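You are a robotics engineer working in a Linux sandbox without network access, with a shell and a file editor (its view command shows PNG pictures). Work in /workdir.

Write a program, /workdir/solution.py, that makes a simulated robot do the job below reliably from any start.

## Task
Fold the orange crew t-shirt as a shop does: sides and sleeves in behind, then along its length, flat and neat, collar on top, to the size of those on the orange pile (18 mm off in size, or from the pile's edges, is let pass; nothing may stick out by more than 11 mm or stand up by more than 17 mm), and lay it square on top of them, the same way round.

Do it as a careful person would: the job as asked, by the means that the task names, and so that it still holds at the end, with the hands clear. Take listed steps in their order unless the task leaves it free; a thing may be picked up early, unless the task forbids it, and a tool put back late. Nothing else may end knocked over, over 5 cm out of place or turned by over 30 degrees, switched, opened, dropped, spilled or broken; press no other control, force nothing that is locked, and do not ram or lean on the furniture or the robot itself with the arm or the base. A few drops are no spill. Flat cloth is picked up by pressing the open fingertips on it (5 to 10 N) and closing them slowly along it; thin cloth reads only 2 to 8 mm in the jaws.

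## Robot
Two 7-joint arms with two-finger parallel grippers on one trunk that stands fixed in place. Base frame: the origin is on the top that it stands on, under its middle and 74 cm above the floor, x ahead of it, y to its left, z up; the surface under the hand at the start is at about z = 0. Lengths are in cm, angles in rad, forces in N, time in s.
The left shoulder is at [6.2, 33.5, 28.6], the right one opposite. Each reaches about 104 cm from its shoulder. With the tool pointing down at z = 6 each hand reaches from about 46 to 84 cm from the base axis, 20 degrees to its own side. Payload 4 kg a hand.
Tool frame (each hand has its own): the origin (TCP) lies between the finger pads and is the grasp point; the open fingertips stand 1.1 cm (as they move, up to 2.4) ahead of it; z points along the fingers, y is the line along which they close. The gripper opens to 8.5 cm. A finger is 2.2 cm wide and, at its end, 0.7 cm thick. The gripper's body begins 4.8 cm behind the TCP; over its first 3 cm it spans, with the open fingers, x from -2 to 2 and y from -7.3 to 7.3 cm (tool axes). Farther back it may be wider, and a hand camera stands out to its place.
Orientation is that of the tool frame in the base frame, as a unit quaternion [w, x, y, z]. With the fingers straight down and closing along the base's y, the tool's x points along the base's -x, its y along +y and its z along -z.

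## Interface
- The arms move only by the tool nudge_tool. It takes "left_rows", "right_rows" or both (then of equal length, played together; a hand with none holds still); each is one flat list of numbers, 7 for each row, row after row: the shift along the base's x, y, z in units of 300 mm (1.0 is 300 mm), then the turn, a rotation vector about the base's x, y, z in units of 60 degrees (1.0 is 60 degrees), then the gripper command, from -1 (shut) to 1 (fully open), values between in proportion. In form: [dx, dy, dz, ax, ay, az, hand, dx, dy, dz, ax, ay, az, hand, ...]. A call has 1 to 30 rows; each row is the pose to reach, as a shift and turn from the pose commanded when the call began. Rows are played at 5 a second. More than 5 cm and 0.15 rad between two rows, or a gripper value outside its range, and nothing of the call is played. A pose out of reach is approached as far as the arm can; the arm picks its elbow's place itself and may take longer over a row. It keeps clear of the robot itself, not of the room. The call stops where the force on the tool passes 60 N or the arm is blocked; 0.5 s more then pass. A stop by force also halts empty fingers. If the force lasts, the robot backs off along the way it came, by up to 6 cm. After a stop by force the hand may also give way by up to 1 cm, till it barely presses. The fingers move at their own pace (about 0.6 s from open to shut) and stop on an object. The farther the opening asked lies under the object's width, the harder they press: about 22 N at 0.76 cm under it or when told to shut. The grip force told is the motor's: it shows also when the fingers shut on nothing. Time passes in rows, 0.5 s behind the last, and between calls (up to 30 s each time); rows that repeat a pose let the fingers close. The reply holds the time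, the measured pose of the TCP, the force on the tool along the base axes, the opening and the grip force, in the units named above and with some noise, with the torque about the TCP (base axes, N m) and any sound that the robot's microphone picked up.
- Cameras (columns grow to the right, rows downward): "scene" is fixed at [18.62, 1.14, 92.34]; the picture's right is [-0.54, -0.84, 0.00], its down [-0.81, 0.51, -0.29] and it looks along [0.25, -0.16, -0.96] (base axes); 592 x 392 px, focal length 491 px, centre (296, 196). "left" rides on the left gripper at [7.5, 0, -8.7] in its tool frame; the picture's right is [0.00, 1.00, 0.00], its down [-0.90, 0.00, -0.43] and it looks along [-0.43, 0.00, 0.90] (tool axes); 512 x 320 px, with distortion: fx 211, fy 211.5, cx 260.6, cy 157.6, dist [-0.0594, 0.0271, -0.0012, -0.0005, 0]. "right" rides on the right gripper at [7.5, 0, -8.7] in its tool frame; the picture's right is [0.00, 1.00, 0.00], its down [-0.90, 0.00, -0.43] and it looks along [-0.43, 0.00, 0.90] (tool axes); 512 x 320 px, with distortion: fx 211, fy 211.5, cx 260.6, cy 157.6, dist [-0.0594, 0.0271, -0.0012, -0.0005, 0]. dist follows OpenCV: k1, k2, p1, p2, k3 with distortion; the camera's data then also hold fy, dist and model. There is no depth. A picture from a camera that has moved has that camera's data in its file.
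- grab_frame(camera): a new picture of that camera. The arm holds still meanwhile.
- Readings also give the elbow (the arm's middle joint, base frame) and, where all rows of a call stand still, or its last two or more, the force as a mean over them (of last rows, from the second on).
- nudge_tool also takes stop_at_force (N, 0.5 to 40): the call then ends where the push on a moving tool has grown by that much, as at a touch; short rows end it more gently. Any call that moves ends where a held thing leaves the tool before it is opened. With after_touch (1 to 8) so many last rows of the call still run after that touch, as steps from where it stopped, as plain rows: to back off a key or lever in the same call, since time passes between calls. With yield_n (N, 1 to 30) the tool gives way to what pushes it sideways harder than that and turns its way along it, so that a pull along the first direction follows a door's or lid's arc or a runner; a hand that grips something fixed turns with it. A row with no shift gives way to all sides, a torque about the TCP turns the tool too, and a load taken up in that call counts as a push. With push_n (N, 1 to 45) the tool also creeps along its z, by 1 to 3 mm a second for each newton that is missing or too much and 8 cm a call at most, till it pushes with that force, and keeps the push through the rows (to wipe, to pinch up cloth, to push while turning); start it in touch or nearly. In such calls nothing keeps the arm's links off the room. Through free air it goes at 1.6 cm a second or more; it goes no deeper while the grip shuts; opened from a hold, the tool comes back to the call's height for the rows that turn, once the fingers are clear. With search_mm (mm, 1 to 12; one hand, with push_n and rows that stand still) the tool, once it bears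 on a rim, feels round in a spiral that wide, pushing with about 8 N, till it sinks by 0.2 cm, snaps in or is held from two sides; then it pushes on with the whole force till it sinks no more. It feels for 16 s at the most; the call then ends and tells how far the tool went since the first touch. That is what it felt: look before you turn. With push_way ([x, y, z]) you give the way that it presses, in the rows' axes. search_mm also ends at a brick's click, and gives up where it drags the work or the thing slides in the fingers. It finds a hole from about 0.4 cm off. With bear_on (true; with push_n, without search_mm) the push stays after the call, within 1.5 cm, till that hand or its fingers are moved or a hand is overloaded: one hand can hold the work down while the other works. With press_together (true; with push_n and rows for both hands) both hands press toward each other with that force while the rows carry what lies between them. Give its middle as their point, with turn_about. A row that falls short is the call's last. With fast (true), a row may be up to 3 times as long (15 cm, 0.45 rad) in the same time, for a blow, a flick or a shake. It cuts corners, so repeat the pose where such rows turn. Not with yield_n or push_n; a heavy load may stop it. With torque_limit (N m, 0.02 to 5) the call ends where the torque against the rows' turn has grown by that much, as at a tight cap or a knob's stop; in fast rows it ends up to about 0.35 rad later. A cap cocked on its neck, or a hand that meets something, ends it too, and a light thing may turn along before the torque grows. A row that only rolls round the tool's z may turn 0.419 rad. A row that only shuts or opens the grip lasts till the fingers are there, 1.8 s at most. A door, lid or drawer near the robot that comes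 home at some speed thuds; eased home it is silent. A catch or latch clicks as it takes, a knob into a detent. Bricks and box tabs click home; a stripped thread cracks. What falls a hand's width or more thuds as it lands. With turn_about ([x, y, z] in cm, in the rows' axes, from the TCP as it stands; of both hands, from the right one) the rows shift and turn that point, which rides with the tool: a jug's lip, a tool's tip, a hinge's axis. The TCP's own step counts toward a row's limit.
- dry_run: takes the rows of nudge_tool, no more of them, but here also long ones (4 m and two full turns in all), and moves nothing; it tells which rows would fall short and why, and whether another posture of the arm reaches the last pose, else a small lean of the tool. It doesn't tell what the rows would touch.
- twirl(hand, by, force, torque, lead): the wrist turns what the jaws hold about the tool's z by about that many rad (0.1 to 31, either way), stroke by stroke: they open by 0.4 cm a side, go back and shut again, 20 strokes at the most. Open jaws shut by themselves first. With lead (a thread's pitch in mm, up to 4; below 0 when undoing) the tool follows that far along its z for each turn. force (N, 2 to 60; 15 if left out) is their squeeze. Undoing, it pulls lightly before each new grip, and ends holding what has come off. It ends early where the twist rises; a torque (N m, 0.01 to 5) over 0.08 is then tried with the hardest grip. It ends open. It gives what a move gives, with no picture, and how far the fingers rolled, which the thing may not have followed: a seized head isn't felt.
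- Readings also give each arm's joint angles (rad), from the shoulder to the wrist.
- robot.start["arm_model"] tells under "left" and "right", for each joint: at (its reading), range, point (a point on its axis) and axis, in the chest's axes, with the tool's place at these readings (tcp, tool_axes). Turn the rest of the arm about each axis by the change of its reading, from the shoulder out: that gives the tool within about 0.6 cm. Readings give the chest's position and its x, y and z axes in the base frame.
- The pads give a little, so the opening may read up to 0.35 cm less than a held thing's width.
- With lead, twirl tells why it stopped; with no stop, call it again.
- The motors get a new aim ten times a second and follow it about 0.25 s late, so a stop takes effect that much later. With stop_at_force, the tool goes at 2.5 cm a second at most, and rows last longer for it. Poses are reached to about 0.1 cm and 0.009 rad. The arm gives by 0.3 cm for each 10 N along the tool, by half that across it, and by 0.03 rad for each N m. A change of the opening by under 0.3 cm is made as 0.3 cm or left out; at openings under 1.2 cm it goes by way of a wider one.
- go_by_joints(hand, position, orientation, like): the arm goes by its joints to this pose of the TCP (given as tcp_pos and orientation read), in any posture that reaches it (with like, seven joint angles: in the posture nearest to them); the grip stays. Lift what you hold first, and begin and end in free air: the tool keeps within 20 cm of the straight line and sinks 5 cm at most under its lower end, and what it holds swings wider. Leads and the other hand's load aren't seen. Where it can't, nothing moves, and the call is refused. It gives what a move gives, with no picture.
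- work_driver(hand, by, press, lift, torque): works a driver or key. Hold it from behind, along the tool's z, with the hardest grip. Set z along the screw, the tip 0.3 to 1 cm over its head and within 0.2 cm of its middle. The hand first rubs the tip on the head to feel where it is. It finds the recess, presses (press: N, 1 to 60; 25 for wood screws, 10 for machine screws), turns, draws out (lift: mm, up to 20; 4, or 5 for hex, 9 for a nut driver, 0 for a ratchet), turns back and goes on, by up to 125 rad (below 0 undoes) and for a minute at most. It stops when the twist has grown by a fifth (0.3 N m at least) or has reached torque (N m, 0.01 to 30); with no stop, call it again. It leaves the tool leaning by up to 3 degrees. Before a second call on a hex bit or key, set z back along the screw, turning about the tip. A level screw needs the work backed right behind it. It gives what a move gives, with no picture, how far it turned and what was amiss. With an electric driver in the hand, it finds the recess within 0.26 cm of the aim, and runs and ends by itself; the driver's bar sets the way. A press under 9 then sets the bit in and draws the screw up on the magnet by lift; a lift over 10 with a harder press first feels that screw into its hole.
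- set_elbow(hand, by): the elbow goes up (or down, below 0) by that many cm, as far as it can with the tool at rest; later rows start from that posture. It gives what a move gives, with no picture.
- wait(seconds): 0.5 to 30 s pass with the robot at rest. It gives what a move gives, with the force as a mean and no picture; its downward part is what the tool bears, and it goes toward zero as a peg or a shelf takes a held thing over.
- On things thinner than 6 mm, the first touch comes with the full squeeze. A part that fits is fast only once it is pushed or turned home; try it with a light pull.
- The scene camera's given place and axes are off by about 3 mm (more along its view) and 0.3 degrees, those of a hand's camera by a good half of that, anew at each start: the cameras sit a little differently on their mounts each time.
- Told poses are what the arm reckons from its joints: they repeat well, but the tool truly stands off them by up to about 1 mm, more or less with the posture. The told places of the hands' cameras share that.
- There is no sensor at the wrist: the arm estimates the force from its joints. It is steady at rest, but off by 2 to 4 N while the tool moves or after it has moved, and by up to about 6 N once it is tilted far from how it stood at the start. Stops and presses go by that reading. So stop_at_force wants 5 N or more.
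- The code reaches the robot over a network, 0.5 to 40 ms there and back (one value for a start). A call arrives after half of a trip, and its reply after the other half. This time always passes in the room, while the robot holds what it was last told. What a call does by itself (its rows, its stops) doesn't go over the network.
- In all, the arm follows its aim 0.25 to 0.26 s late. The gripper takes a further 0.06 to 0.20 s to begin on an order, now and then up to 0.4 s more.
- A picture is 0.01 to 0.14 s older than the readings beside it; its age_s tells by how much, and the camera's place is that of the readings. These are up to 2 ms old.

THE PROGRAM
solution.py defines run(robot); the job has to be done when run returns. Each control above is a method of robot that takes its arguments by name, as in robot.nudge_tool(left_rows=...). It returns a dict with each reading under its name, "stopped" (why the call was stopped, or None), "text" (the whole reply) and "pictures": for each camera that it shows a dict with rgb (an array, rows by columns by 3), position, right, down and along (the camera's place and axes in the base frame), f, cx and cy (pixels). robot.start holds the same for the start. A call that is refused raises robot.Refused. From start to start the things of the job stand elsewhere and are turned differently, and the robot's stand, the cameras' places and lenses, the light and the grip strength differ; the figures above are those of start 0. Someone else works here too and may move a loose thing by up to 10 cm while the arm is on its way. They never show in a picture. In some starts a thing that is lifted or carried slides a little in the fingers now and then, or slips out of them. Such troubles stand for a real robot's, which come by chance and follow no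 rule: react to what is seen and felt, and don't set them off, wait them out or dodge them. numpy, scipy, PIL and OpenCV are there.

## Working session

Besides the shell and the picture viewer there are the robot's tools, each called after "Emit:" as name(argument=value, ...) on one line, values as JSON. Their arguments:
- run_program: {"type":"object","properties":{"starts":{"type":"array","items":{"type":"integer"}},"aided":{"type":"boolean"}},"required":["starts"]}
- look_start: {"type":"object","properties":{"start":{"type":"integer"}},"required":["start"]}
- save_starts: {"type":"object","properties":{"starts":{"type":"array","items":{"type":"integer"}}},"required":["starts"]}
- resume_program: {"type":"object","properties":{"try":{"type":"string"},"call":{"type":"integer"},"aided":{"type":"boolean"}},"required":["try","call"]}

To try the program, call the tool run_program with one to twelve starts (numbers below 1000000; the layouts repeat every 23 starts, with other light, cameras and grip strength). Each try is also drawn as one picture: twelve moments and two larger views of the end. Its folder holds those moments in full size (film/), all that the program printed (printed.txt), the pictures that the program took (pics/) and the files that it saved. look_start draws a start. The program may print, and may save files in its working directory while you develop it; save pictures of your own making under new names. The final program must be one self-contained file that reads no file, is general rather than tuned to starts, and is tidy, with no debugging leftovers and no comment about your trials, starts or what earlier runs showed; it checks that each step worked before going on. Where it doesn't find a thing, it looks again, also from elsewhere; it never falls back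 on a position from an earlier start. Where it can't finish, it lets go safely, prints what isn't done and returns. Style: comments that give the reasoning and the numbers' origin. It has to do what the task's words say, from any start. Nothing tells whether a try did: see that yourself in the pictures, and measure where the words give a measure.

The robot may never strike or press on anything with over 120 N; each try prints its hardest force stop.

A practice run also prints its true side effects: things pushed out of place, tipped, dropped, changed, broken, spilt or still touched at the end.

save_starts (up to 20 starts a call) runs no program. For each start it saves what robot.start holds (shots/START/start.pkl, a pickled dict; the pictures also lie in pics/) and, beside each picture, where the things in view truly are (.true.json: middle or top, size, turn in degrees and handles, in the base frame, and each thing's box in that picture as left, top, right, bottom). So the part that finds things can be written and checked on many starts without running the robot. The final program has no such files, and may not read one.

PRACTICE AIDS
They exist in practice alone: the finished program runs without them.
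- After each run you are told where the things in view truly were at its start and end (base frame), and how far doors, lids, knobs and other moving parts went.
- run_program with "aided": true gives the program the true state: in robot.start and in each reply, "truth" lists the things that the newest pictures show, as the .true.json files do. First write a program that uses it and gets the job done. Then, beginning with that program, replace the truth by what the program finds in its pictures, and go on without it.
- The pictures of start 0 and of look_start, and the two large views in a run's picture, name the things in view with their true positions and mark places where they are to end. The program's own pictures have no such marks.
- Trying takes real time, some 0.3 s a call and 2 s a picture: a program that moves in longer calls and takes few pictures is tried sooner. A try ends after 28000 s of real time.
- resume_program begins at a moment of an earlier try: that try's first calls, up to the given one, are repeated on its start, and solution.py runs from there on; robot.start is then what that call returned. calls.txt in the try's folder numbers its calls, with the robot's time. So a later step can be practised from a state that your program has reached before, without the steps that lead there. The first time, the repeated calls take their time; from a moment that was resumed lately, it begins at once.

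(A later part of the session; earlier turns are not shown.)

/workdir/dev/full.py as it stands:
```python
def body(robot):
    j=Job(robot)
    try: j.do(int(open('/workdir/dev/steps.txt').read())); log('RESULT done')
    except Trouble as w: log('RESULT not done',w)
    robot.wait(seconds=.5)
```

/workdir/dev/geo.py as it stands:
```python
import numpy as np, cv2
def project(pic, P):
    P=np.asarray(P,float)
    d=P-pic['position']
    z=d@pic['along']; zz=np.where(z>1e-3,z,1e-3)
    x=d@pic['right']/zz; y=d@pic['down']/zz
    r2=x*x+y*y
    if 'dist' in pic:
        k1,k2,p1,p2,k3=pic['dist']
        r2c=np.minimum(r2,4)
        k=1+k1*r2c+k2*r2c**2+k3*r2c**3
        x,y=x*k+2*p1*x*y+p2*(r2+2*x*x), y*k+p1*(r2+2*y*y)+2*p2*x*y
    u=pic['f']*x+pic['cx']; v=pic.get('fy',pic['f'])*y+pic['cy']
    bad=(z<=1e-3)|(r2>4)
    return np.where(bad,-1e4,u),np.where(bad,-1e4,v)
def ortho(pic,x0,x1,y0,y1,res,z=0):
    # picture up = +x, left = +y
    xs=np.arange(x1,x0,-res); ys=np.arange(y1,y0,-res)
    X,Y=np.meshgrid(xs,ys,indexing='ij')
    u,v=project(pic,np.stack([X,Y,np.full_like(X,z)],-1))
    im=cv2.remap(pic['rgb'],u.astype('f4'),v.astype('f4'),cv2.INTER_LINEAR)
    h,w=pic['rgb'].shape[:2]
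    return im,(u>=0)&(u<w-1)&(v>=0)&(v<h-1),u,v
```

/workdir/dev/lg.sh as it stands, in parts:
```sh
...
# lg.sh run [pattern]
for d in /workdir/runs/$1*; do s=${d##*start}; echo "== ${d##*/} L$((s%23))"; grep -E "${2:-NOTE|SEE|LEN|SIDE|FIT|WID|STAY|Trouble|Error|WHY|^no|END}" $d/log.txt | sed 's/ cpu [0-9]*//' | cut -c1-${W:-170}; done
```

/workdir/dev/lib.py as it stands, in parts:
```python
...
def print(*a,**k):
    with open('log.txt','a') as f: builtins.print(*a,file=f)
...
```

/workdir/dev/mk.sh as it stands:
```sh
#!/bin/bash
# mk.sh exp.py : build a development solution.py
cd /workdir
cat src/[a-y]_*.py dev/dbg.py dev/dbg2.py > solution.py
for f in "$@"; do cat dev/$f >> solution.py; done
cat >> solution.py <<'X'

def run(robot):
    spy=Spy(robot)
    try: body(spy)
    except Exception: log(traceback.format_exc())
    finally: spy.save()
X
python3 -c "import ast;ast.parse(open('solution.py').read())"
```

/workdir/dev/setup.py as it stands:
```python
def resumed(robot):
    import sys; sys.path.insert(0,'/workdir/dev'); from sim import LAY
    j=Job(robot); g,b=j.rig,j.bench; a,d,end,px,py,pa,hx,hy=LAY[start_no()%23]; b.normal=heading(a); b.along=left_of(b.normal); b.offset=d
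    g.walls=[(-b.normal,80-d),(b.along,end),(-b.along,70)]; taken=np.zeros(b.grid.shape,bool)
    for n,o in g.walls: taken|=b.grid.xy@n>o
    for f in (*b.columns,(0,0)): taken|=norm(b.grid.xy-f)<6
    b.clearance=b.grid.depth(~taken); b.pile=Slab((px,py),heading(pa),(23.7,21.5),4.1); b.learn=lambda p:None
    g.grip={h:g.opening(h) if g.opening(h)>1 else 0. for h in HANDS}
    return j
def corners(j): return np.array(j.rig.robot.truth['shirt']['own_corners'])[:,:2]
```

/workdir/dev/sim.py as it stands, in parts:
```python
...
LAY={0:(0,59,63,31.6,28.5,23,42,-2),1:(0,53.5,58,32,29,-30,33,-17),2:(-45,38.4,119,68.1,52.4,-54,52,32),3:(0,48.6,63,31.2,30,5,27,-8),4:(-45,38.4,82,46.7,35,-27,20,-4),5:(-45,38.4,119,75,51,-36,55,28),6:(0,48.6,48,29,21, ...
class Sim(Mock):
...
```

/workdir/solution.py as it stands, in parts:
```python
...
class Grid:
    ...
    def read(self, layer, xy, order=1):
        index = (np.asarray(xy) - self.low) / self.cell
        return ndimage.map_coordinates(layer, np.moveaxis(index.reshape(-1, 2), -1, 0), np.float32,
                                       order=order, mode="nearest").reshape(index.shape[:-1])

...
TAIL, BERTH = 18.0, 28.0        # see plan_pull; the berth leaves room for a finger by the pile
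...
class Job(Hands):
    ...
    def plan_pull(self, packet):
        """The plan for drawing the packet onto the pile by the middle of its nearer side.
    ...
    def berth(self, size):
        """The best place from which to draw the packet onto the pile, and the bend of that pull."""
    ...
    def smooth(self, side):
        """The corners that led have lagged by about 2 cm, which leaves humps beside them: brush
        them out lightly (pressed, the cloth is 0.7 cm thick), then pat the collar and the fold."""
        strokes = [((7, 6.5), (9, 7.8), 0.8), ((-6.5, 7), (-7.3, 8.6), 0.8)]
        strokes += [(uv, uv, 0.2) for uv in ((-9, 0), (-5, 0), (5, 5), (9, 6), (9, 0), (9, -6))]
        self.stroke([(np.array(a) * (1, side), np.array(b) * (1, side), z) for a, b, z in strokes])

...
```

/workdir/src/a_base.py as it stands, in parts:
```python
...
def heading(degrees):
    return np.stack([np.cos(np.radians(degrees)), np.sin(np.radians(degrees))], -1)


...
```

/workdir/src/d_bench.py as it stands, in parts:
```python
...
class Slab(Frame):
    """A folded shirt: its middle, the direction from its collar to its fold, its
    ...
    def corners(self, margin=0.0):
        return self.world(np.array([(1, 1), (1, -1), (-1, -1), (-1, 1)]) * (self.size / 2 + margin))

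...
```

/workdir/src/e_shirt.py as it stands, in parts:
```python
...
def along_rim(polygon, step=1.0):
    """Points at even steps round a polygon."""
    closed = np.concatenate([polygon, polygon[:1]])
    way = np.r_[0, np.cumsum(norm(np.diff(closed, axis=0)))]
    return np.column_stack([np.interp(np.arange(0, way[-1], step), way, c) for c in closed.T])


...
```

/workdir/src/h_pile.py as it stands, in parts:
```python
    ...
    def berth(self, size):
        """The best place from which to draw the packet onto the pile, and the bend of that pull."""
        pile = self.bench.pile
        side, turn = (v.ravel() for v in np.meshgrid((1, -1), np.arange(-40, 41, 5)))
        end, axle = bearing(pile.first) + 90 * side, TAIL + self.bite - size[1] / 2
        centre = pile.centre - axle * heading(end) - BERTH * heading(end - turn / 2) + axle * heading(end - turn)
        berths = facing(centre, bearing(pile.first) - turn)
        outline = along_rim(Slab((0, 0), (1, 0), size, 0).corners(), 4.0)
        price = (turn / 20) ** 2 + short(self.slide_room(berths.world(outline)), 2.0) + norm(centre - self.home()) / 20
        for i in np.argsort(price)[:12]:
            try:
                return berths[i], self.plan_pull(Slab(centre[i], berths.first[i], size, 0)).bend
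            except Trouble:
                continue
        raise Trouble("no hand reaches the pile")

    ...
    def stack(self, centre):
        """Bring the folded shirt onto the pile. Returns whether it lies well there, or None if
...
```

```bash
cd /workdir; export OMP_NUM_THREADS=1; python3 - <<'X'
import sys; sys.path.insert(0,'dev'); from ed import *
sub('src/h_pile.py',"outline = along_rim(Slab((0, 0), (1, 0), size, 0).corners(), 4.0)","outline = along_rim(Slab((0, 0), heading(0), size, 0).corners(), 4.0)")
X
echo 9 > dev/steps.txt; dev/mk.sh full.py; timeout 570 python3 dev/sim.py 0,1,3,4,6,8 'NOTE lay,Trouble,RESULT,NOTE slide,NOTE tuck,berth,onpile,NOTE no,NOTE pull,NOTE packet,Error' | sed 's/ cpu [0-9]*//'
```

```text
== 0 76s
NOTE lay ('right',) [42.0, 12.0] 170 80 64.0 0.08 0.05 0.04
NOTE lay ('right', 'left') [56.0, -20.0] -90 0 40.0 0.43 0.35 0.29
NOTE lay ('left', 'right') [48.0, -12.0] 100 10 18 0.12 0.07 0.01
NOTE lay ('left', 'right') [28.0, -22.0] 120 -150 18 0.45 0.4 0.21
NOTE lay ('left', 'right') [36.0, -12.0] 90 180 -6 1.16 1.1 0.97
NOTE no the shirt's side is not flat
NOTE tuck ['right', 'left'] [44.6, -34.5] 90 1.14
NOTE packet [44.6, -40.2] -90 [24.3, 21.3] -0.1 0.94 [0.0, 0.0] 0.2 0.99
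NOTE berth [42.6, 2.8] 23 0 None
NOTE slide ('right',) [-1.6, 42.2] 56.63 2.78 2.19
NOTE packet [43.0, 2.0] -34 [24.3, 21.3] -0.1 0.93 [-0.0, 0.0] 0.0 0.98
NOTE berth [42.5, 2.7] 23 0 73
NOTE slide ('left',) [-0.5, 0.7] 56.48 0.31 0.0
NOTE packet [42.5, 2.7] 23 [24.3, 21.3] -0.2 0.93 [-0.0, 0.0] -0.1 0.98
NOTE berth [42.5, 2.7] 23 0 0
NOTE pull 0.07
NOTE Trouble the arms do not reach
NOTE Trouble the shirt was not found
NOTE Trouble the shirt was not found
RESULT not done the shirt would not come out neat enough
== 1 65s
NOTE lay ('right',) [18.0, 6.0] -160 110 64.0 0.12 0.09 0.06
NOTE lay ('right',) [18.0, 6.0] -160 110 64.0 0.11 0.09 0.06
NOTE lay ('right', 'left') [52.0, -18.0] -90 0 34.0 0.68 0.56 0.47
NOTE lay ('left', 'right') [44.0, -12.0] 100 10 13 0.3 0.25 0.21
NOTE lay ('left', 'right') [22.0, -28.0] 100 -170 18 0.97 0.92 0.46
NOTE lay ('left', 'right') [30.0, -16.0] 90 180 -6 1.88 1.76 1.49
NOTE no the shirt's side is not flat
NOTE tuck ['right', 'left'] [38.6, -38.5] 90 1.52
NOTE packet [38.6, -44.2] -90 [24.3, 21.2] -0.0 0.94 [0.0, 0.0] 0.4 0.98
NOTE Trouble no hand reaches the pile
NOTE packet [38.6, -44.2] -90 [24.3, 21.2] -0.0 0.94 [0.0, 0.0] 0.4 0.98
NOTE Trouble no hand reaches the pile
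RESULT not done the shirt would not come out neat enough
== 3 63s
NOTE lay ('right',) [42.0, -44.0] 20 -70 64.0 0.22 0.19 0.11
NOTE lay ('left', 'right') [46.0, -18.0] 90 0 29.0 1.13 1.09 1.01
NOTE lay ('left', 'right') [44.0, -6.0] 90 0 13 0.64 0.56 0.45
NOTE lay ('left', 'right') [22.0, -26.0] 100 -170 13 1.37 1.26 0.79
NOTE lay ('left', 'right') [26.0, -10.0] 90 180 -6 1.84 1.7 0.97
NOTE no the shirt's side is not flat
NOTE tuck ['right', 'left'] [34.6, -32.5] 90 0.78
NOTE packet [34.6, -38.2] -90 [24.3, 21.3] -0.1 0.94 [-0.0, -0.0] -0.0 0.99
NOTE Trouble no hand reaches the pile
NOTE packet [34.6, -38.2] -90 [24.3, 21.3] -0.1 0.94 [-0.0, -0.0] -0.0 0.99
NOTE Trouble no hand reaches the pile
NOTE packet [34.6, -38.2] -90 [24.3, 21.3] -0.1 0.94 [-0.0, -0.0] -0.0 0.99
NOTE Trouble no hand reaches the pile
RESULT not done the shirt would not come out neat enough
== 4 73s
NOTE lay ('left',) [26.0, -20.0] 0 -90 64.0 0.35 0.32 0.31
NOTE lay ('left', 'right') [24.0, 8.0] 90 180 40.0 3.24 2.36 0.83
NOTE lay ('left',) [66.0, 22.0] 130 40 64.0 0.45 0.39 0.25
NOTE lay ('right', 'left') [50.0, 2.0] -130 -40 29.0 2.52 2.3 2.12
NOTE lay ('left', 'right') [42.0, -4.0] 40 -50 13 2.59 2.49 2.35
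NOTE lay ('left', 'right') [28.0, 4.0] 60 150 13 3.45 2.32 1.98
NOTE no the shirt's side is not flat
NOTE no the shirt's side is not flat
NOTE lay ('left', 'right') [26.0, 4.0] 100 -170 13 3.83 3.4 2.39
NOTE no the shirt's side is not flat
NOTE no the shirt's side is not flat
NOTE lay ('left',) [26.0, -20.0] 0 -90 64.0 0.41 0.32 0.31
NOTE lay ('left', 'right') [24.0, 8.0] 90 180 40.0 3.24 2.36 0.83
RESULT not done the shirt would not come out neat enough
== 6 60s
NOTE lay ('right',) [40.0, -54.0] 20 -70 64.0 0.17 0.15 0.12
NOTE lay ('right',) [40.0, -54.0] 20 -70 64.0 0.18 0.15 0.12
NOTE lay ('left', 'right') [46.0, -22.0] 90 0 29.0 1.12 1.07 1.05
NOTE lay ('right', 'left') [40.0, -14.0] -80 10 10 3.51 3.14 2.88
NOTE lay ('right', 'left') [22.0, -28.0] -70 -160 13 3.67 3.05 2.53
NOTE no the shirt's side is not flat
NOTE lay ('right', 'left') [14.0, -44.0] -160 110 -1 9.28 9.22 7.59
NOTE Trouble the arms do not reach
NOTE Trouble the arms do not reach
NOTE Trouble the arms do not reach
RESULT not done the shirt would not come out neat enough
== 8 94s
NOTE lay ('left',) [28.0, -32.0] 0 -90 64.0 0.2 0.17 0.16
NOTE lay ('left', 'right') [16.0, 42.0] 110 -160 24.0 3.71 3.42 3.23
NOTE no the arms do not reach
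NOTE no the arms do not reach the holds
NOTE lay ('left',) [28.0, -32.0] 0 -90 64.0 0.59 0.3 0.16
NOTE lay ('left', 'right') [16.0, 42.0] 110 -160 24.0 3.71 3.42 3.23
NOTE lay ('right',) [26.0, 28.0] 180 90 64.0 0.21 0.18 0.17
NOTE lay ('right', 'left') [16.0, 42.0] -70 -160 24.0 3.8 3.46 3.25
NOTE no the arms do not reach
NOTE no the arms do not reach the holds
NOTE lay ('left',) [28.0, -32.0] 0 -90 64.0 0.59 0.3 0.16
NOTE lay ('left', 'right') [16.0, 42.0] 110 -160 24.0 3.71 3.42 3.23
NOTE lay ('right',) [26.0, 28.0] 180 90 64.0 0.21 0.18 0.17
RESULT not done the shirt would not come out neat enough
```

```bash
cd /workdir; cat dev/maps.py dev/plans.py dev/mock.py dev/tt.py; ls shots | head -30; ls shots/3 shots/3/pics
```

```text
import pickle,sys; sys.path.insert(0,'dev')
from geo import *
ims=[]
for s in range(24):
    d=pickle.load(open(f'shots/{s}/start.pkl','rb'))
    res=0.55; out=None
    for c in ['left','right','scene']:
        im,ok,u,v=ortho(d['pictures'][c],-40.,110.,-70.,100.,res)
        if out is None: out=np.zeros_like(im)
        if c!='scene': ok&=(v<190)|((v<290)&(abs(u-260)<70))
        else:
            hsv=cv2.cvtColor(im,cv2.COLOR_RGB2HSV); ok&=(hsv[...,1]>60)|(out.sum(-1)==0)
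        out[ok]=im[ok]
    px=lambda x,y:(int((100-y)/res),int((110-x)/res))
    for y in(33,-33):
        cv2.circle(out,px(6,y),int(5/res),(0,0,255),2); cv2.circle(out,px(6,y),int(70/res),(0,255,255),1)
    cv2.circle(out,px(0,0),int(5/res),(0,0,255),2)
    cv2.putText(out,str(s),(5,20),0,.7,(255,255,0),2)
    ims.append(out)
cv2.imwrite('dev/v.png',np.vstack([np.hstack(ims[r*6:r*6+6]) for r in range(4)])[:,:,::-1])
import sys,glob,cv2,numpy as np
ims=[]
for L in sys.argv[1].split(','):
    for f in sorted(glob.glob(f'/tmp/mock_start{L}/plan_*.png'))[int(sys.argv[3]) if len(sys.argv)>3 else 0:]:
        im=cv2.resize(cv2.imread(f),None,fx=.75,fy=.75,interpolation=cv2.INTER_AREA); cv2.putText(im,L+' '+f.split('_')[-1][:-4],(3,14),0,.5,(0,255,255),1); ims.append(im)
c=int(sys.argv[2])
while len(ims)%c: ims.append(ims[0]*0)
cv2.imwrite('/workdir/dev/v.png',np.vstack([np.hstack(ims[i:i+c]) for i in range(0,len(ims),c)]))
# kinematic stand-in for the robot, to catch coding errors before a real try
import pickle,sys,os,numpy as np
from scipy.spatial.transform import Rotation
class Mock:
    class Refused(Exception): pass
    def __init__(s,ns,start=0,render=None):
        import json
        s.start=pickle.load(open(f'/workdir/shots/{start}/start.pkl','rb')); s.ns=ns; s.render=render
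        s.start['truth']=sum([json.load(open(f'/workdir/shots/{start}/pics/000_{c}.true.json'))['things'] for c in('scene','left','right')],[])
        s.A={h:ns['Arm'](s.start,h) for h in('left','right')}; s.q={h:np.array([s.start[h+'_joint angles']]) for h in s.A}; s.w={h:8.5 for h in s.A}; s.t=0
    def reply(s):
        r={'time':round(s.t,1),'stopped':None,'text':''}
        for h in s.A:
            p,R=(v[0] for v in s.A[h].forward(s.q[h])[:2]); x,y,z,w=Rotation.from_matrix(R).as_quat()
            r.update({h+'_tcp_pos':p.tolist(),h+'_orientation':[w,x,y,z],h+'_joint angles':s.q[h][0].tolist(),h+'_opening':max(s.w[h],.5),h+'_wrist_force':[0,0,0],h+'_finger_force':20})
        return r
    def nudge_tool(s,left_rows=None,right_rows=None,**k):
        for h,rows in(('left',left_rows),('right',right_rows)):
            if rows is None: continue
            rows=np.reshape(rows,(-1,7)); assert len(rows)<=30
            p,R=(v[0] for v in s.A[h].forward(s.q[h])[:2])
            for row in rows:
                s.q[h]=s.A[h].follow(s.q[h],(p+row[:3]*30)[None],(Rotation.from_rotvec(row[3:6]*np.pi/3).as_matrix()@R)[None],4); s.w[h]=(row[6]+1)*4.25
            n=len(rows)
        s.t+=n*.2+.5
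        return s.reply()
    def go_by_joints(s,hand,position,orientation,like):
        s.t+=1+2.2*np.abs(s.q[hand]-like).max(); s.q[hand]=np.array([like]); return s.reply()
    def wait(s,seconds): s.t+=seconds; return s.reply()
    def grab_frame(s,camera):
        return {'pictures':{camera:s.render(s,camera) if s.render else s.start['pictures'][camera]}}
if __name__=='__main__':
    os.makedirs('/tmp/mock_start0',exist_ok=True); os.chdir('/tmp/mock_start0'); open('log.txt','w')
    ns={}; exec(compile(open('/workdir/solution.py').read(),'solution.py','exec'),ns); ns['run'](Mock(ns))
    print(''.join(l[:160].rstrip()+'\n' for l in open('log.txt').readlines()[-14:]))
# tt.py cols size glob... : sheet of top views (cropped about the middle by CROP)
import sys,glob,cv2,numpy as np,os,re
c,W=int(sys.argv[1]),int(sys.argv[2]); k=float(os.environ.get('CROP',1))
key=lambda f:[int(x) for x in re.findall(r'\d+',f)]
fs=sorted({f for g in sys.argv[3:] for f in glob.glob('/workdir/runs/'+g)},key=key); ims=[]
for f in fs:
    a=cv2.imread(f); h,w=a.shape[:2]; a=a[int(h*(1-k)/2):int(h*(1+k)/2),int(w*(1-k)/2):int(w*(1+k)/2)]
    s=W/max(a.shape[:2]); a=cv2.resize(a,None,fx=s,fy=s,interpolation=cv2.INTER_AREA)[:W,:W]; im=np.zeros((W,W,3),'u1'); im[:a.shape[0],:a.shape[1]]=a
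    d=f.split('/')[-2]; t=f"{d[:3]}s{d.split('start')[1]}L{key(d)[1]%23} {f.split('/')[-1][:-4].replace('top_','')}"
    cv2.putText(im,t,(3,13),0,.45,(0,0,0),3); cv2.putText(im,t,(3,13),0,.45,(0,255,255),1); ims.append(im)
while len(ims)%c: ims.append(ims[0]*0)
cv2.imwrite('/workdir/dev/v.png',np.vstack([np.hstack(ims[i:i+c]) for i in range(0,len(ims),c)]))
0
1
10
11
12
13
14
15
16
17
18
19
2
20
21
22
23
3
4
5
6
7
8
9
shots/3:
pics
start.pkl

shots/3/pics:
000_left.json
000_left.png
000_left.true.json
000_right.json
000_right.png
000_right.true.json
000_scene.json
000_scene.png
000_scene.true.json
```

```bash
cd /workdir; cat > dev/schem.py <<'X'
import sys; sys.path.insert(0,'/workdir/dev')
from sim import LAY
import numpy as np,cv2
H=lambda d:np.array([np.cos(np.radians(d)),np.sin(np.radians(d))])
ims=[]
for L in range(23):
    a,d,end,px,py,pa,hx,hy=LAY[L]; k=1.4
    X,Y=np.meshgrid(np.arange(110,-40,-1/k),np.arange(125,-95,-1/k),indexing='ij'); P=np.stack([X,Y],-1); n=H(a); al=H(a+90)
    dep=d-P@n; im=np.zeros((*X.shape,3),'u1'); im[(dep>0)&(dep<80)&(P@al<end)]=(170,170,170)
    p=lambda q:(int((125-q[1])*k),int((110-q[0])*k))
    u,v=H(pa),H(pa+90); c=np.array([px,py]); cv2.fillPoly(im,[np.array([p(c+u*s*12.2+v*t*10.7) for s,t in((1,1),(1,-1),(-1,-1),(-1,1))])],(60,120,220)); cv2.line(im,p(c),p(c+u*12),(0,0,0),1)
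    cv2.circle(im,p((hx,hy)),int(9*k),(60,120,220),1)
    for f in((6.2,33.5),(6.2,-33.5),(0,0)): cv2.circle(im,p(f),int(6*k),(255,0,0),-1)
    for f in((6.2,33.5),(6.2,-33.5)): cv2.circle(im,p(f),int(72*k),(0,200,200),1)
    cv2.putText(im,str(L),(5,20),0,.7,(255,255,0),2); ims.append(im)
ims.append(im*0)
cv2.imwrite('/workdir/dev/v.png',np.vstack([np.hstack(ims[r*5:r*5+5]) if r<4 else np.hstack(ims[20:24]+[im*0]) for r in range(5)]))
X
python3 dev/schem.py
```

```text
(no output)
```

View /workdir/dev/v.png

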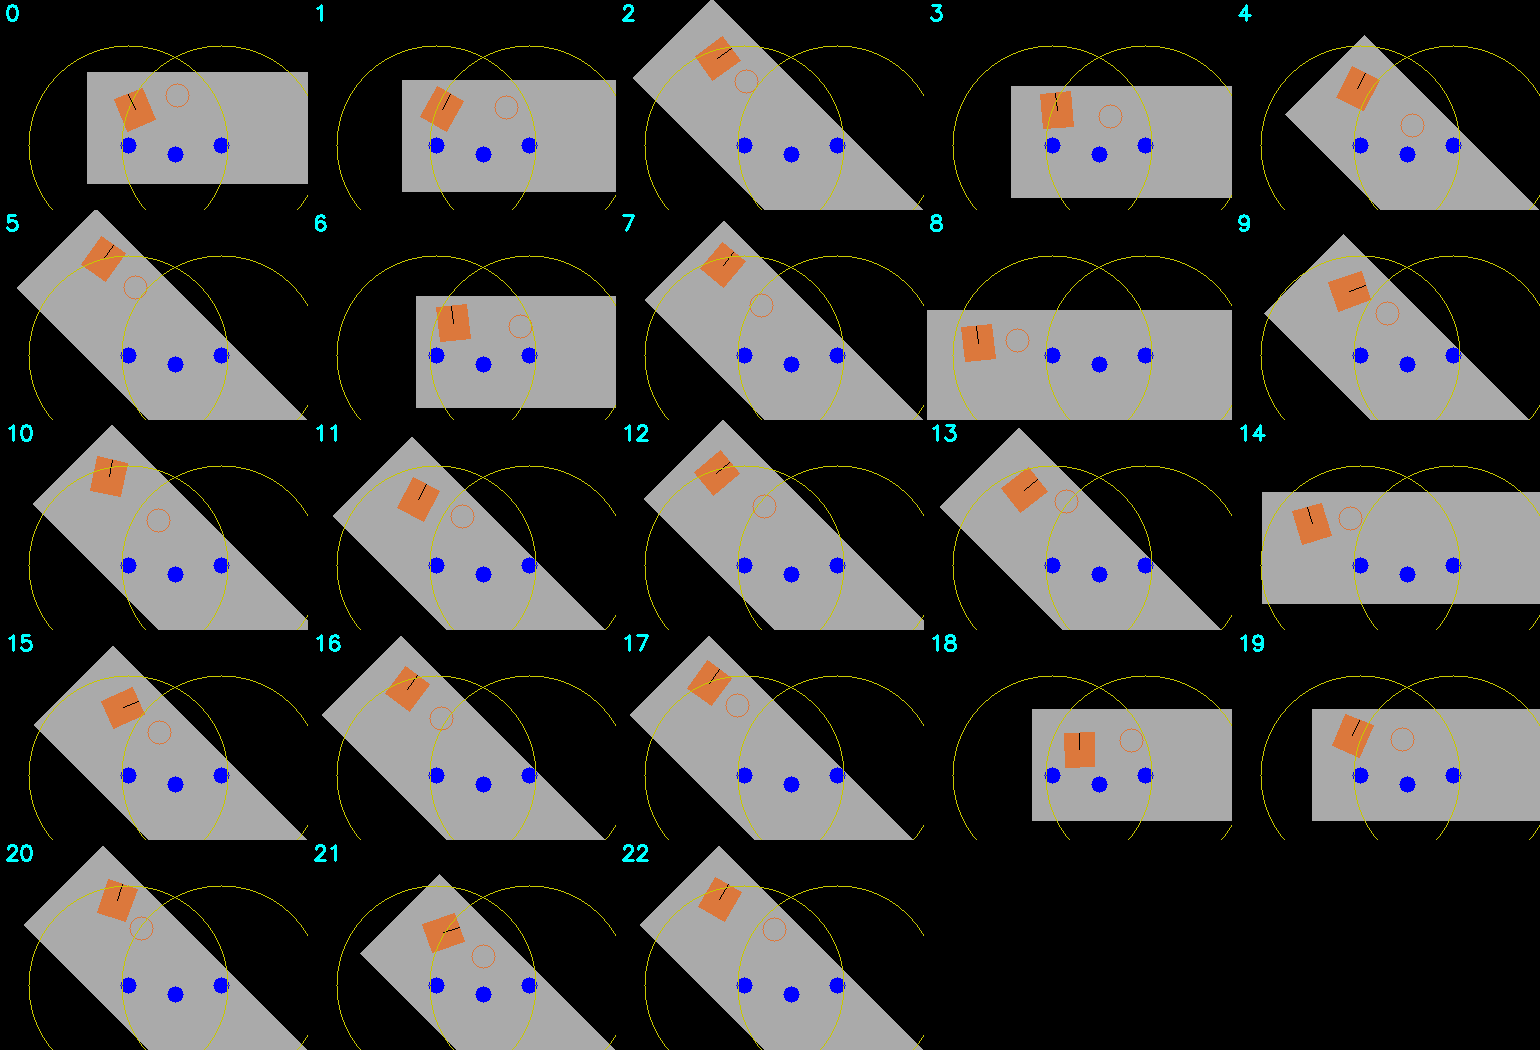

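```bash
cd /workdir; cat > dev/t30.py <<'X'
# plan the transport in every layout from the table
import sys,os,time; sys.path.insert(0,'/workdir/dev')
from sim import *
def go(L):
    os.makedirs(f'/tmp/mock_start{L}',exist_ok=True); os.chdir(f'/tmp/mock_start{L}'); os.system('rm -f *')
    ns={}; exec(compile(open('/workdir/solution.py').read()+open('/workdir/dev/setup.py').read(),'solution.py','exec'),ns); m=Sim(ns,L)
    j=ns['resumed'](ns['Spy'](m)); j.rig.block=j.bench.pile; out=f'L{L}'
    try:
        b,bend=j.berth(np.array([24.8,22.])); p=j.plan_pull(ns['Slab'](b.origin,b.first,(24.8,22.),0))
        out+=f' berth {b.origin.round()} turn {ns["wrap"](ns["bearing"](b.first)-ns["bearing"](j.bench.pile.first)):.0f} bend {bend:.0f} {list(p.holds)} cost {p.cost:.2f} leans {[round(np.degrees(np.arccos(-r[2,2]))) for _,r in list(p.poses.values())[0]]}'
    except ns['Trouble'] as e: out+=f' BERTH {e}'
    try: j.smooth(1)
    except ns['Trouble'] as e: out+=f' SMOOTH {e}'
    if os.environ.get('WHY') and os.path.exists('log.txt'): out+='\n'+''.join([l[:330].rstrip()+'\n' for l in open('log.txt') if 'WHY' in l][:2]+[l[:330].rstrip()+'\n' for l in open('log.txt') if 'WHY' in l][-1:])
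    return out
if __name__=='__main__':
    from multiprocessing import Pool
    Ls=range(23) if sys.argv[1]=='all' else [int(x) for x in sys.argv[1].split(',')]
    with Pool(2) as p:
        for r in p.imap(go,Ls): print(r,flush=True)
X
export OMP_NUM_THREADS=1; WHY=1 python3 dev/t30.py all
```

```text
L0 berth [43.  3.] turn 0 bend 0 ['right'] cost 0.13 leans [0, 0, 5, 25, 25, 26, 30, 41, 58, 65, 68, 24] SMOOTH the arms do not reach
WHY 0.0 right 0:43.3miss@[36.0, 37.0, 17.0] 1:24.2miss@[36.0, 37.0, 12.0] 2:17.5miss@[36.0, 37.0, 7.0] 3:32.8miss@[37.0, 39.0, 7.0] 4:42.7miss@[37.0, 39.0, 12.0] 5:24.8miss@[23.0, 32.0, 12.0] 6:1.2j5@[23.0, 32.0, 7.0] 8:1.0j5@[22.0, 34.0, 12.0] 9:7.3miss@[23.0, 25.0, 12.0] 10:4.1j5@[23.0, 25.0, 7.0] 11:2.3j5@[23.0, 25.0, 7.0] 12
WHY 0.0 right 0:43.3miss@[36.0, 37.0, 17.0] 1:24.2miss@[36.0, 37.0, 12.0] 2:17.5miss@[36.0, 37.0, 7.0] 3:32.8miss@[37.0, 39.0, 7.0] 4:42.7miss@[37.0, 39.0, 12.0] 5:24.8miss@[23.0, 32.0, 12.0] 6:1.2j5@[23.0, 32.0, 7.0] 8:1.0j5@[22.0, 34.0, 12.0] 9:7.3miss@[23.0, 25.0, 12.0] 10:4.1j5@[23.0, 25.0, 7.0] 11:2.3j5@[23.0, 25.0, 7.0] 12

L1 BERTH no hand reaches the pile SMOOTH the arms do not reach
WHY 0.0 left 10:1.7wall@[38.0, 40.0, 11.0]
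WHY 0.0 left 10:1.7wall@[38.0, 40.0, 11.0]
WHY 0.0 right 0:14.5miss@[41.0, 31.0, 17.0] 1:8.4miss@[41.0, 31.0, 12.0] 2:2.2j3@[41.0, 31.0, 7.0] 3:5.3miss@[44.0, 31.0, 7.0] 4:6.9miss@[44.0, 31.0, 12.0] 5:14.8miss@[30.0, 38.0, 12.0] 6:19.6miss@[30.0, 38.0, 7.0] 7:7.0miss@[30.0, 40.0, 7.0] 8:10.1miss@[30.0, 40.0, 12.0] 9:4.7miss@[24.0, 34.0, 12.0] 10:1.8j6@[24.0, 34.0, 7.0] 1

L2 BERTH no hand reaches the pile SMOOTH the arms do not reach
WHY 0.0 left 10:24.8miss@[78.0, 60.0, 11.0] 11:6.8miss@[77.0, 59.0, 18.0]
WHY 0.0 left 10:25.0miss@[78.0, 60.0, 11.0] 11:6.9miss@[77.0, 59.0, 18.0]
WHY 0.0 left 0:23.6miss@[77.0, 51.0, 17.0] 1:14.9miss@[77.0, 51.0, 12.0] 2:7.2miss@[77.0, 51.0, 7.0] 3:12.5miss@[80.0, 50.0, 7.0] 4:13.9miss@[80.0, 50.0, 12.0] 5:7.9miss@[70.0, 62.0, 12.0] 21:7.6miss@[78.0, 49.0, 12.0] 22:6.9miss@[78.0, 49.0, 7.0] 23:5.0miss@[78.0, 49.0, 7.0] 24:8.6miss@[78.0, 49.0, 12.0] 25:2.9j3@[73.0, 45.0, 1

L3 BERTH no hand reaches the pile SMOOTH the arms do not reach
WHY 0.0 left 10:1.3wall@[30.0, 43.0, 11.0]
WHY 0.0 left 10:1.3wall@[30.0, 43.0, 11.0]
WHY 0.0 right 0:45.9miss@[38.0, 37.0, 17.0] 1:24.1miss@[38.0, 37.0, 12.0] 2:20.1miss@[38.0, 37.0, 7.0] 3:37.7miss@[39.0, 39.0, 7.0] 4:47.9miss@[39.0, 39.0, 12.0] 5:35.9miss@[24.0, 36.0, 12.0] 7:1.4j3@[23.0, 38.0, 7.0] 8:7.5miss@[23.0, 38.0, 12.0] 9:7.8miss@[22.0, 29.0, 12.0] 10:5.1miss@[22.0, 29.0, 7.0] 11:1.9j5@[22.0, 29.0, 7.0

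L4 BERTH no hand reaches the pile
WHY 0.0 left 8:2.9wall@[50.0, 42.0, 13.0] 9:3.6wall@[50.0, 43.0, 7.0] 10:7.1wall@[52.0, 46.0, 11.0] 11:4.1wall@[52.0, 45.0, 18.0]
WHY 0.0 left 8:2.9wall@[50.0, 42.0, 13.0] 9:3.6wall@[50.0, 43.0, 7.0] 10:7.1wall@[52.0, 46.0, 11.0] 11:4.1wall@[52.0, 45.0, 18.0]
WHY 0.0 left 7:0.8wall@[49.0, 37.0, 13.0] 8:2.9wall@[50.0, 42.0, 13.0] 9:3.6wall@[50.0, 43.0, 7.0] 10:7.1wall@[52.0, 46.0, 11.0] 11:4.1wall@[52.0, 45.0, 18.0]

L5 berth [59. 28.] turn 0 bend 0 ['left'] cost 0.07 leans [0, 0, 5, 25, 26, 33, 47, 66, 70, 73, 73, 54] SMOOTH the arms do not reach
WHY 0.01 left 0:58.8miss@[84.0, 52.0, 18.0] 1:31.4miss@[84.0, 52.0, 12.0] 2:31.1miss@[84.0, 52.0, 7.0] 3:52.1miss@[87.0, 52.0, 7.0] 4:61.0miss@[87.0, 52.0, 12.0] 5:44.6miss@[74.0, 60.0, 12.0] 9:2.7j5@[68.0, 56.0, 12.0] 10:1.8j5@[68.0, 56.0, 7.0] 11:1.2j5@[68.0, 56.0, 7.0] 12:2.0j5@[68.0, 56.0, 12.0] 13:1.7j5@[71.0, 54.0, 12.0] 1
WHY 0.01 left 0:58.8miss@[84.0, 52.0, 18.0] 1:31.4miss@[84.0, 52.0, 12.0] 2:31.1miss@[84.0, 52.0, 7.0] 3:52.1miss@[87.0, 52.0, 7.0] 4:61.0miss@[87.0, 52.0, 12.0] 5:44.6miss@[74.0, 60.0, 12.0] 9:2.7j5@[68.0, 56.0, 12.0] 10:1.8j5@[68.0, 56.0, 7.0] 11:1.2j5@[68.0, 56.0, 7.0] 12:2.0j5@[68.0, 56.0, 12.0] 13:1.7j5@[71.0, 54.0, 12.0] 1

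L6 berth [32. -7.] turn 0 bend 0 ['right'] cost 0.22 leans [0, 0, 5, 25, 25, 25, 25, 32, 63, 65, 67, 10]

L7 berth [53. 27.] turn 0 bend 0 ['left'] cost 0.92 leans [0, 0, 5, 25, 25, 26, 35, 54, 67, 68, 72, 36] SMOOTH the arms do not reach
WHY 0.0 left 0:40.8miss@[80.0, 49.0, 17.0] 1:23.0miss@[80.0, 49.0, 12.0] 2:16.2miss@[80.0, 49.0, 7.0] 3:30.4miss@[83.0, 49.0, 7.0] 4:40.6miss@[83.0, 49.0, 12.0] 5:25.0miss@[70.0, 58.0, 12.0] 9:6.6miss@[64.0, 54.0, 12.0] 10:3.5j5@[64.0, 54.0, 7.0] 11:1.4j5@[64.0, 54.0, 7.0] 12:2.5j5@[64.0, 54.0, 12.0] 13:1.8j5@[67.0, 52.0, 12.0]
WHY 0.0 left 0:40.8miss@[80.0, 49.0, 17.0] 1:23.0miss@[80.0, 49.0, 12.0] 2:16.2miss@[80.0, 49.0, 7.0] 3:30.4miss@[83.0, 49.0, 7.0] 4:40.6miss@[83.0, 49.0, 12.0] 5:25.0miss@[70.0, 58.0, 12.0] 9:6.6miss@[64.0, 54.0, 12.0] 10:3.5j5@[64.0, 54.0, 7.0] 11:1.4j5@[64.0, 54.0, 7.0] 12:2.5j5@[64.0, 54.0, 12.0] 13:1.8j5@[67.0, 52.0, 12.0]

L8 berth [18. 58.] turn 0 bend 0 ['left'] cost 0.02 leans [0, 0, 5, 25, 25, 25, 25, 25, 55, 47, 62, 0]

L9 BERTH no hand reaches the pile
WHY 0.0 left 10:2.4wall@[64.0, 45.0, 11.0]
WHY 0.0 left 10:2.4wall@[64.0, 45.0, 11.0]
WHY 0.0 left 10:2.4wall@[64.0, 45.0, 11.0]

L10 berth [63. 20.] turn -10 bend 10 ['left'] cost 0.11 leans [0, 0, 5, 25, 25, 25, 25, 27, 31, 31, 36, 8] SMOOTH the arms do not reach
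WHY 0.0 left 0:28.3miss@[78.0, 52.0, 17.0] 1:17.3miss@[78.0, 52.0, 12.0] 2:9.5miss@[78.0, 52.0, 7.0] 3:16.4miss@[80.0, 53.0, 7.0] 4:20.2miss@[80.0, 53.0, 12.0] 5:5.3miss@[65.0, 55.0, 12.0] 9:1.3j5@[61.0, 49.0, 12.0] 10:1.1j5@[61.0, 49.0, 7.0] 12:1.3j5@[61.0, 49.0, 12.0] 13:1.2j5@[65.0, 48.0, 12.0] 16:0.9j5@[65.0, 48.0, 12.0] 21:
WHY 0.0 left 0:28.3miss@[78.0, 52.0, 17.0] 1:17.3miss@[78.0, 52.0, 12.0] 2:9.5miss@[78.0, 52.0, 7.0] 3:16.4miss@[80.0, 53.0, 7.0] 4:20.2miss@[80.0, 53.0, 12.0] 5:5.3miss@[65.0, 55.0, 12.0] 9:1.3j5@[61.0, 49.0, 12.0] 10:1.1j5@[61.0, 49.0, 7.0] 12:1.3j5@[61.0, 49.0, 12.0] 13:1.2j5@[65.0, 48.0, 12.0] 16:0.9j5@[65.0, 48.0, 12.0] 21:

L11 berth [40. 21.] turn 0 bend 0 ['left'] cost 0.13 leans [0, 0, 5, 25, 25, 25, 25, 25, 25, 25, 25, 0]

L12 BERTH no hand reaches the pile SMOOTH the arms do not reach
WHY 0.0 left 9:5.0miss@[78.0, 59.0, 7.0] 10:43.0miss@[81.0, 61.0, 11.0] 11:22.1miss@[81.0, 61.0, 18.0]
WHY 0.0 left 9:5.0miss@[78.0, 59.0, 7.0] 10:43.2miss@[81.0, 61.0, 11.0] 11:22.2miss@[81.0, 61.0, 18.0]
WHY 0.0 left 0:51.9miss@[81.0, 52.0, 17.0] 1:27.5miss@[81.0, 52.0, 12.0] 2:28.3miss@[81.0, 52.0, 7.0] 3:48.2miss@[84.0, 51.0, 7.0] 4:57.8miss@[84.0, 51.0, 12.0] 5:46.5miss@[73.0, 62.0, 12.0] 6:10.4miss@[73.0, 62.0, 7.0] 7:18.5miss@[74.0, 64.0, 7.0] 8:25.2miss@[74.0, 64.0, 12.0] 9:7.8miss@[66.0, 60.0, 12.0] 10:5.7miss@[66.0, 60.0

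L13 berth [38. 36.] turn 0 bend 0 ['left'] cost 0.08 leans [0, 0, 5, 25, 25, 25, 25, 47, 65, 57, 66, 14]

L14 berth [44. 41.] turn 0 bend 0 ['left'] cost 0.10 leans [0, 0, 5, 25, 25, 25, 25, 25, 25, 25, 25, 0]

L15 BERTH no hand reaches the pile
WHY 0.0 left 10:1.4wall@[66.0, 43.0, 11.0]
WHY 0.0 left 10:1.4wall@[66.0, 43.0, 11.0]
WHY 0.0 left 10:1.4wall@[66.0, 43.0, 11.0]

L16 berth [51. 32.] turn 0 bend 0 ['left'] cost 0.07 leans [0, 0, 5, 25, 25, 25, 33, 52, 67, 68, 71, 34] SMOOTH the arms do not reach
WHY 0.0 left 0:30.9miss@[77.0, 55.0, 17.0] 1:18.6miss@[77.0, 55.0, 12.0] 2:10.7miss@[77.0, 55.0, 7.0] 3:17.7miss@[80.0, 55.0, 7.0] 4:22.6miss@[80.0, 55.0, 12.0] 5:11.8miss@[67.0, 63.0, 12.0] 9:1.5j5@[61.0, 59.0, 12.0] 10:1.3j5@[61.0, 59.0, 7.0] 12:1.5j5@[61.0, 59.0, 12.0] 13:1.4j5@[64.0, 57.0, 12.0] 14:0.9j5@[64.0, 57.0, 7.0] 16
WHY 0.0 left 0:30.9miss@[77.0, 55.0, 17.0] 1:18.6miss@[77.0, 55.0, 12.0] 2:10.7miss@[77.0, 55.0, 7.0] 3:17.7miss@[80.0, 55.0, 7.0] 4:22.6miss@[80.0, 55.0, 12.0] 5:11.8miss@[67.0, 63.0, 12.0] 9:1.5j5@[61.0, 59.0, 12.0] 10:1.3j5@[61.0, 59.0, 7.0] 12:1.5j5@[61.0, 59.0, 12.0] 13:1.4j5@[64.0, 57.0, 12.0] 14:0.9j5@[64.0, 57.0, 7.0] 16

L17 BERTH no hand reaches the pile SMOOTH the arms do not reach
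WHY 0.0 left 10:12.0miss@[79.0, 68.0, 11.0]
WHY 0.0 left 10:12.0miss@[79.0, 68.0, 11.0]
WHY 0.01 left 0:57.4miss@[81.0, 59.0, 18.0] 1:29.9miss@[81.0, 59.0, 12.0] 2:30.2miss@[81.0, 59.0, 7.0] 3:51.3miss@[84.0, 59.0, 7.0] 4:60.4miss@[84.0, 59.0, 12.0] 5:45.6miss@[71.0, 67.0, 12.0] 8:3.7miss@[71.0, 69.0, 12.0] 9:4.2miss@[65.0, 63.0, 12.0] 10:2.4j5@[65.0, 63.0, 7.0] 11:1.3j5@[65.0, 63.0, 7.0] 12:2.7j5@[65.0, 63.0, 12.0

L18 berth [ 25. -14.] turn 0 bend 0 ['right'] cost 0.20 leans [0, 0, 5, 25, 25, 25, 25, 25, 26, 26, 65, 0]

L19 BERTH no hand reaches the pile
WHY 0.0 left 10:2.4wall@[39.0, 50.0, 11.0] 11:0.8wall@[39.0, 49.0, 18.0]
WHY 0.0 left 10:2.4wall@[39.0, 50.0, 11.0] 11:0.8wall@[39.0, 49.0, 18.0]
WHY 0.0 left 10:2.4wall@[39.0, 50.0, 11.0] 11:0.8wall@[39.0, 49.0, 18.0]

L20 berth [56. 15.] turn -25 bend 26 ['left'] cost 0.02 leans [0, 0, 5, 25, 25, 25, 25, 25, 27, 27, 32, 0] SMOOTH the arms do not reach
WHY 0.0 left 4:7.1miss@[78.0, 46.0, 12.0]
WHY 0.0 left 4:7.1miss@[78.0, 46.0, 12.0]

L21 berth [17. 19.] turn 5 bend 5 ['right'] cost 0.04 leans [0, 0, 5, 25, 28, 37, 50, 67, 71, 74, 74, 60]

L22 berth [54. 27.] turn 0 bend 0 ['left'] cost 0.02 leans [0, 0, 5, 25, 25, 25, 27, 35, 51, 54, 67, 18] SMOOTH the arms do not reach
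WHY 0.0 left 0:24.5miss@[77.0, 53.0, 17.0] 1:15.6miss@[77.0, 53.0, 12.0] 2:7.6miss@[77.0, 53.0, 7.0] 3:14.7miss@[79.0, 53.0, 7.0] 4:16.2miss@[79.0, 53.0, 12.0] 5:5.2miss@[65.0, 60.0, 12.0] 21:11.2miss@[78.0, 52.0, 12.0] 22:10.6miss@[78.0, 52.0, 7.0] 23:9.5miss@[78.0, 52.0, 7.0] 24:14.2miss@[78.0, 52.0, 12.0] 25:9.0miss@[75.0, 46
WHY 0.0 left 0:24.5miss@[77.0, 53.0, 17.0] 1:15.6miss@[77.0, 53.0, 12.0] 2:7.6miss@[77.0, 53.0, 7.0] 3:14.7miss@[79.0, 53.0, 7.0] 4:16.2miss@[79.0, 53.0, 12.0] 5:5.2miss@[65.0, 60.0, 12.0] 21:11.2miss@[78.0, 52.0, 12.0] 22:10.6miss@[78.0, 52.0, 7.0] 23:9.5miss@[78.0, 52.0, 7.0] 24:14.2miss@[78.0, 52.0, 12.0] 25:9.0miss@[75.0, 46
```

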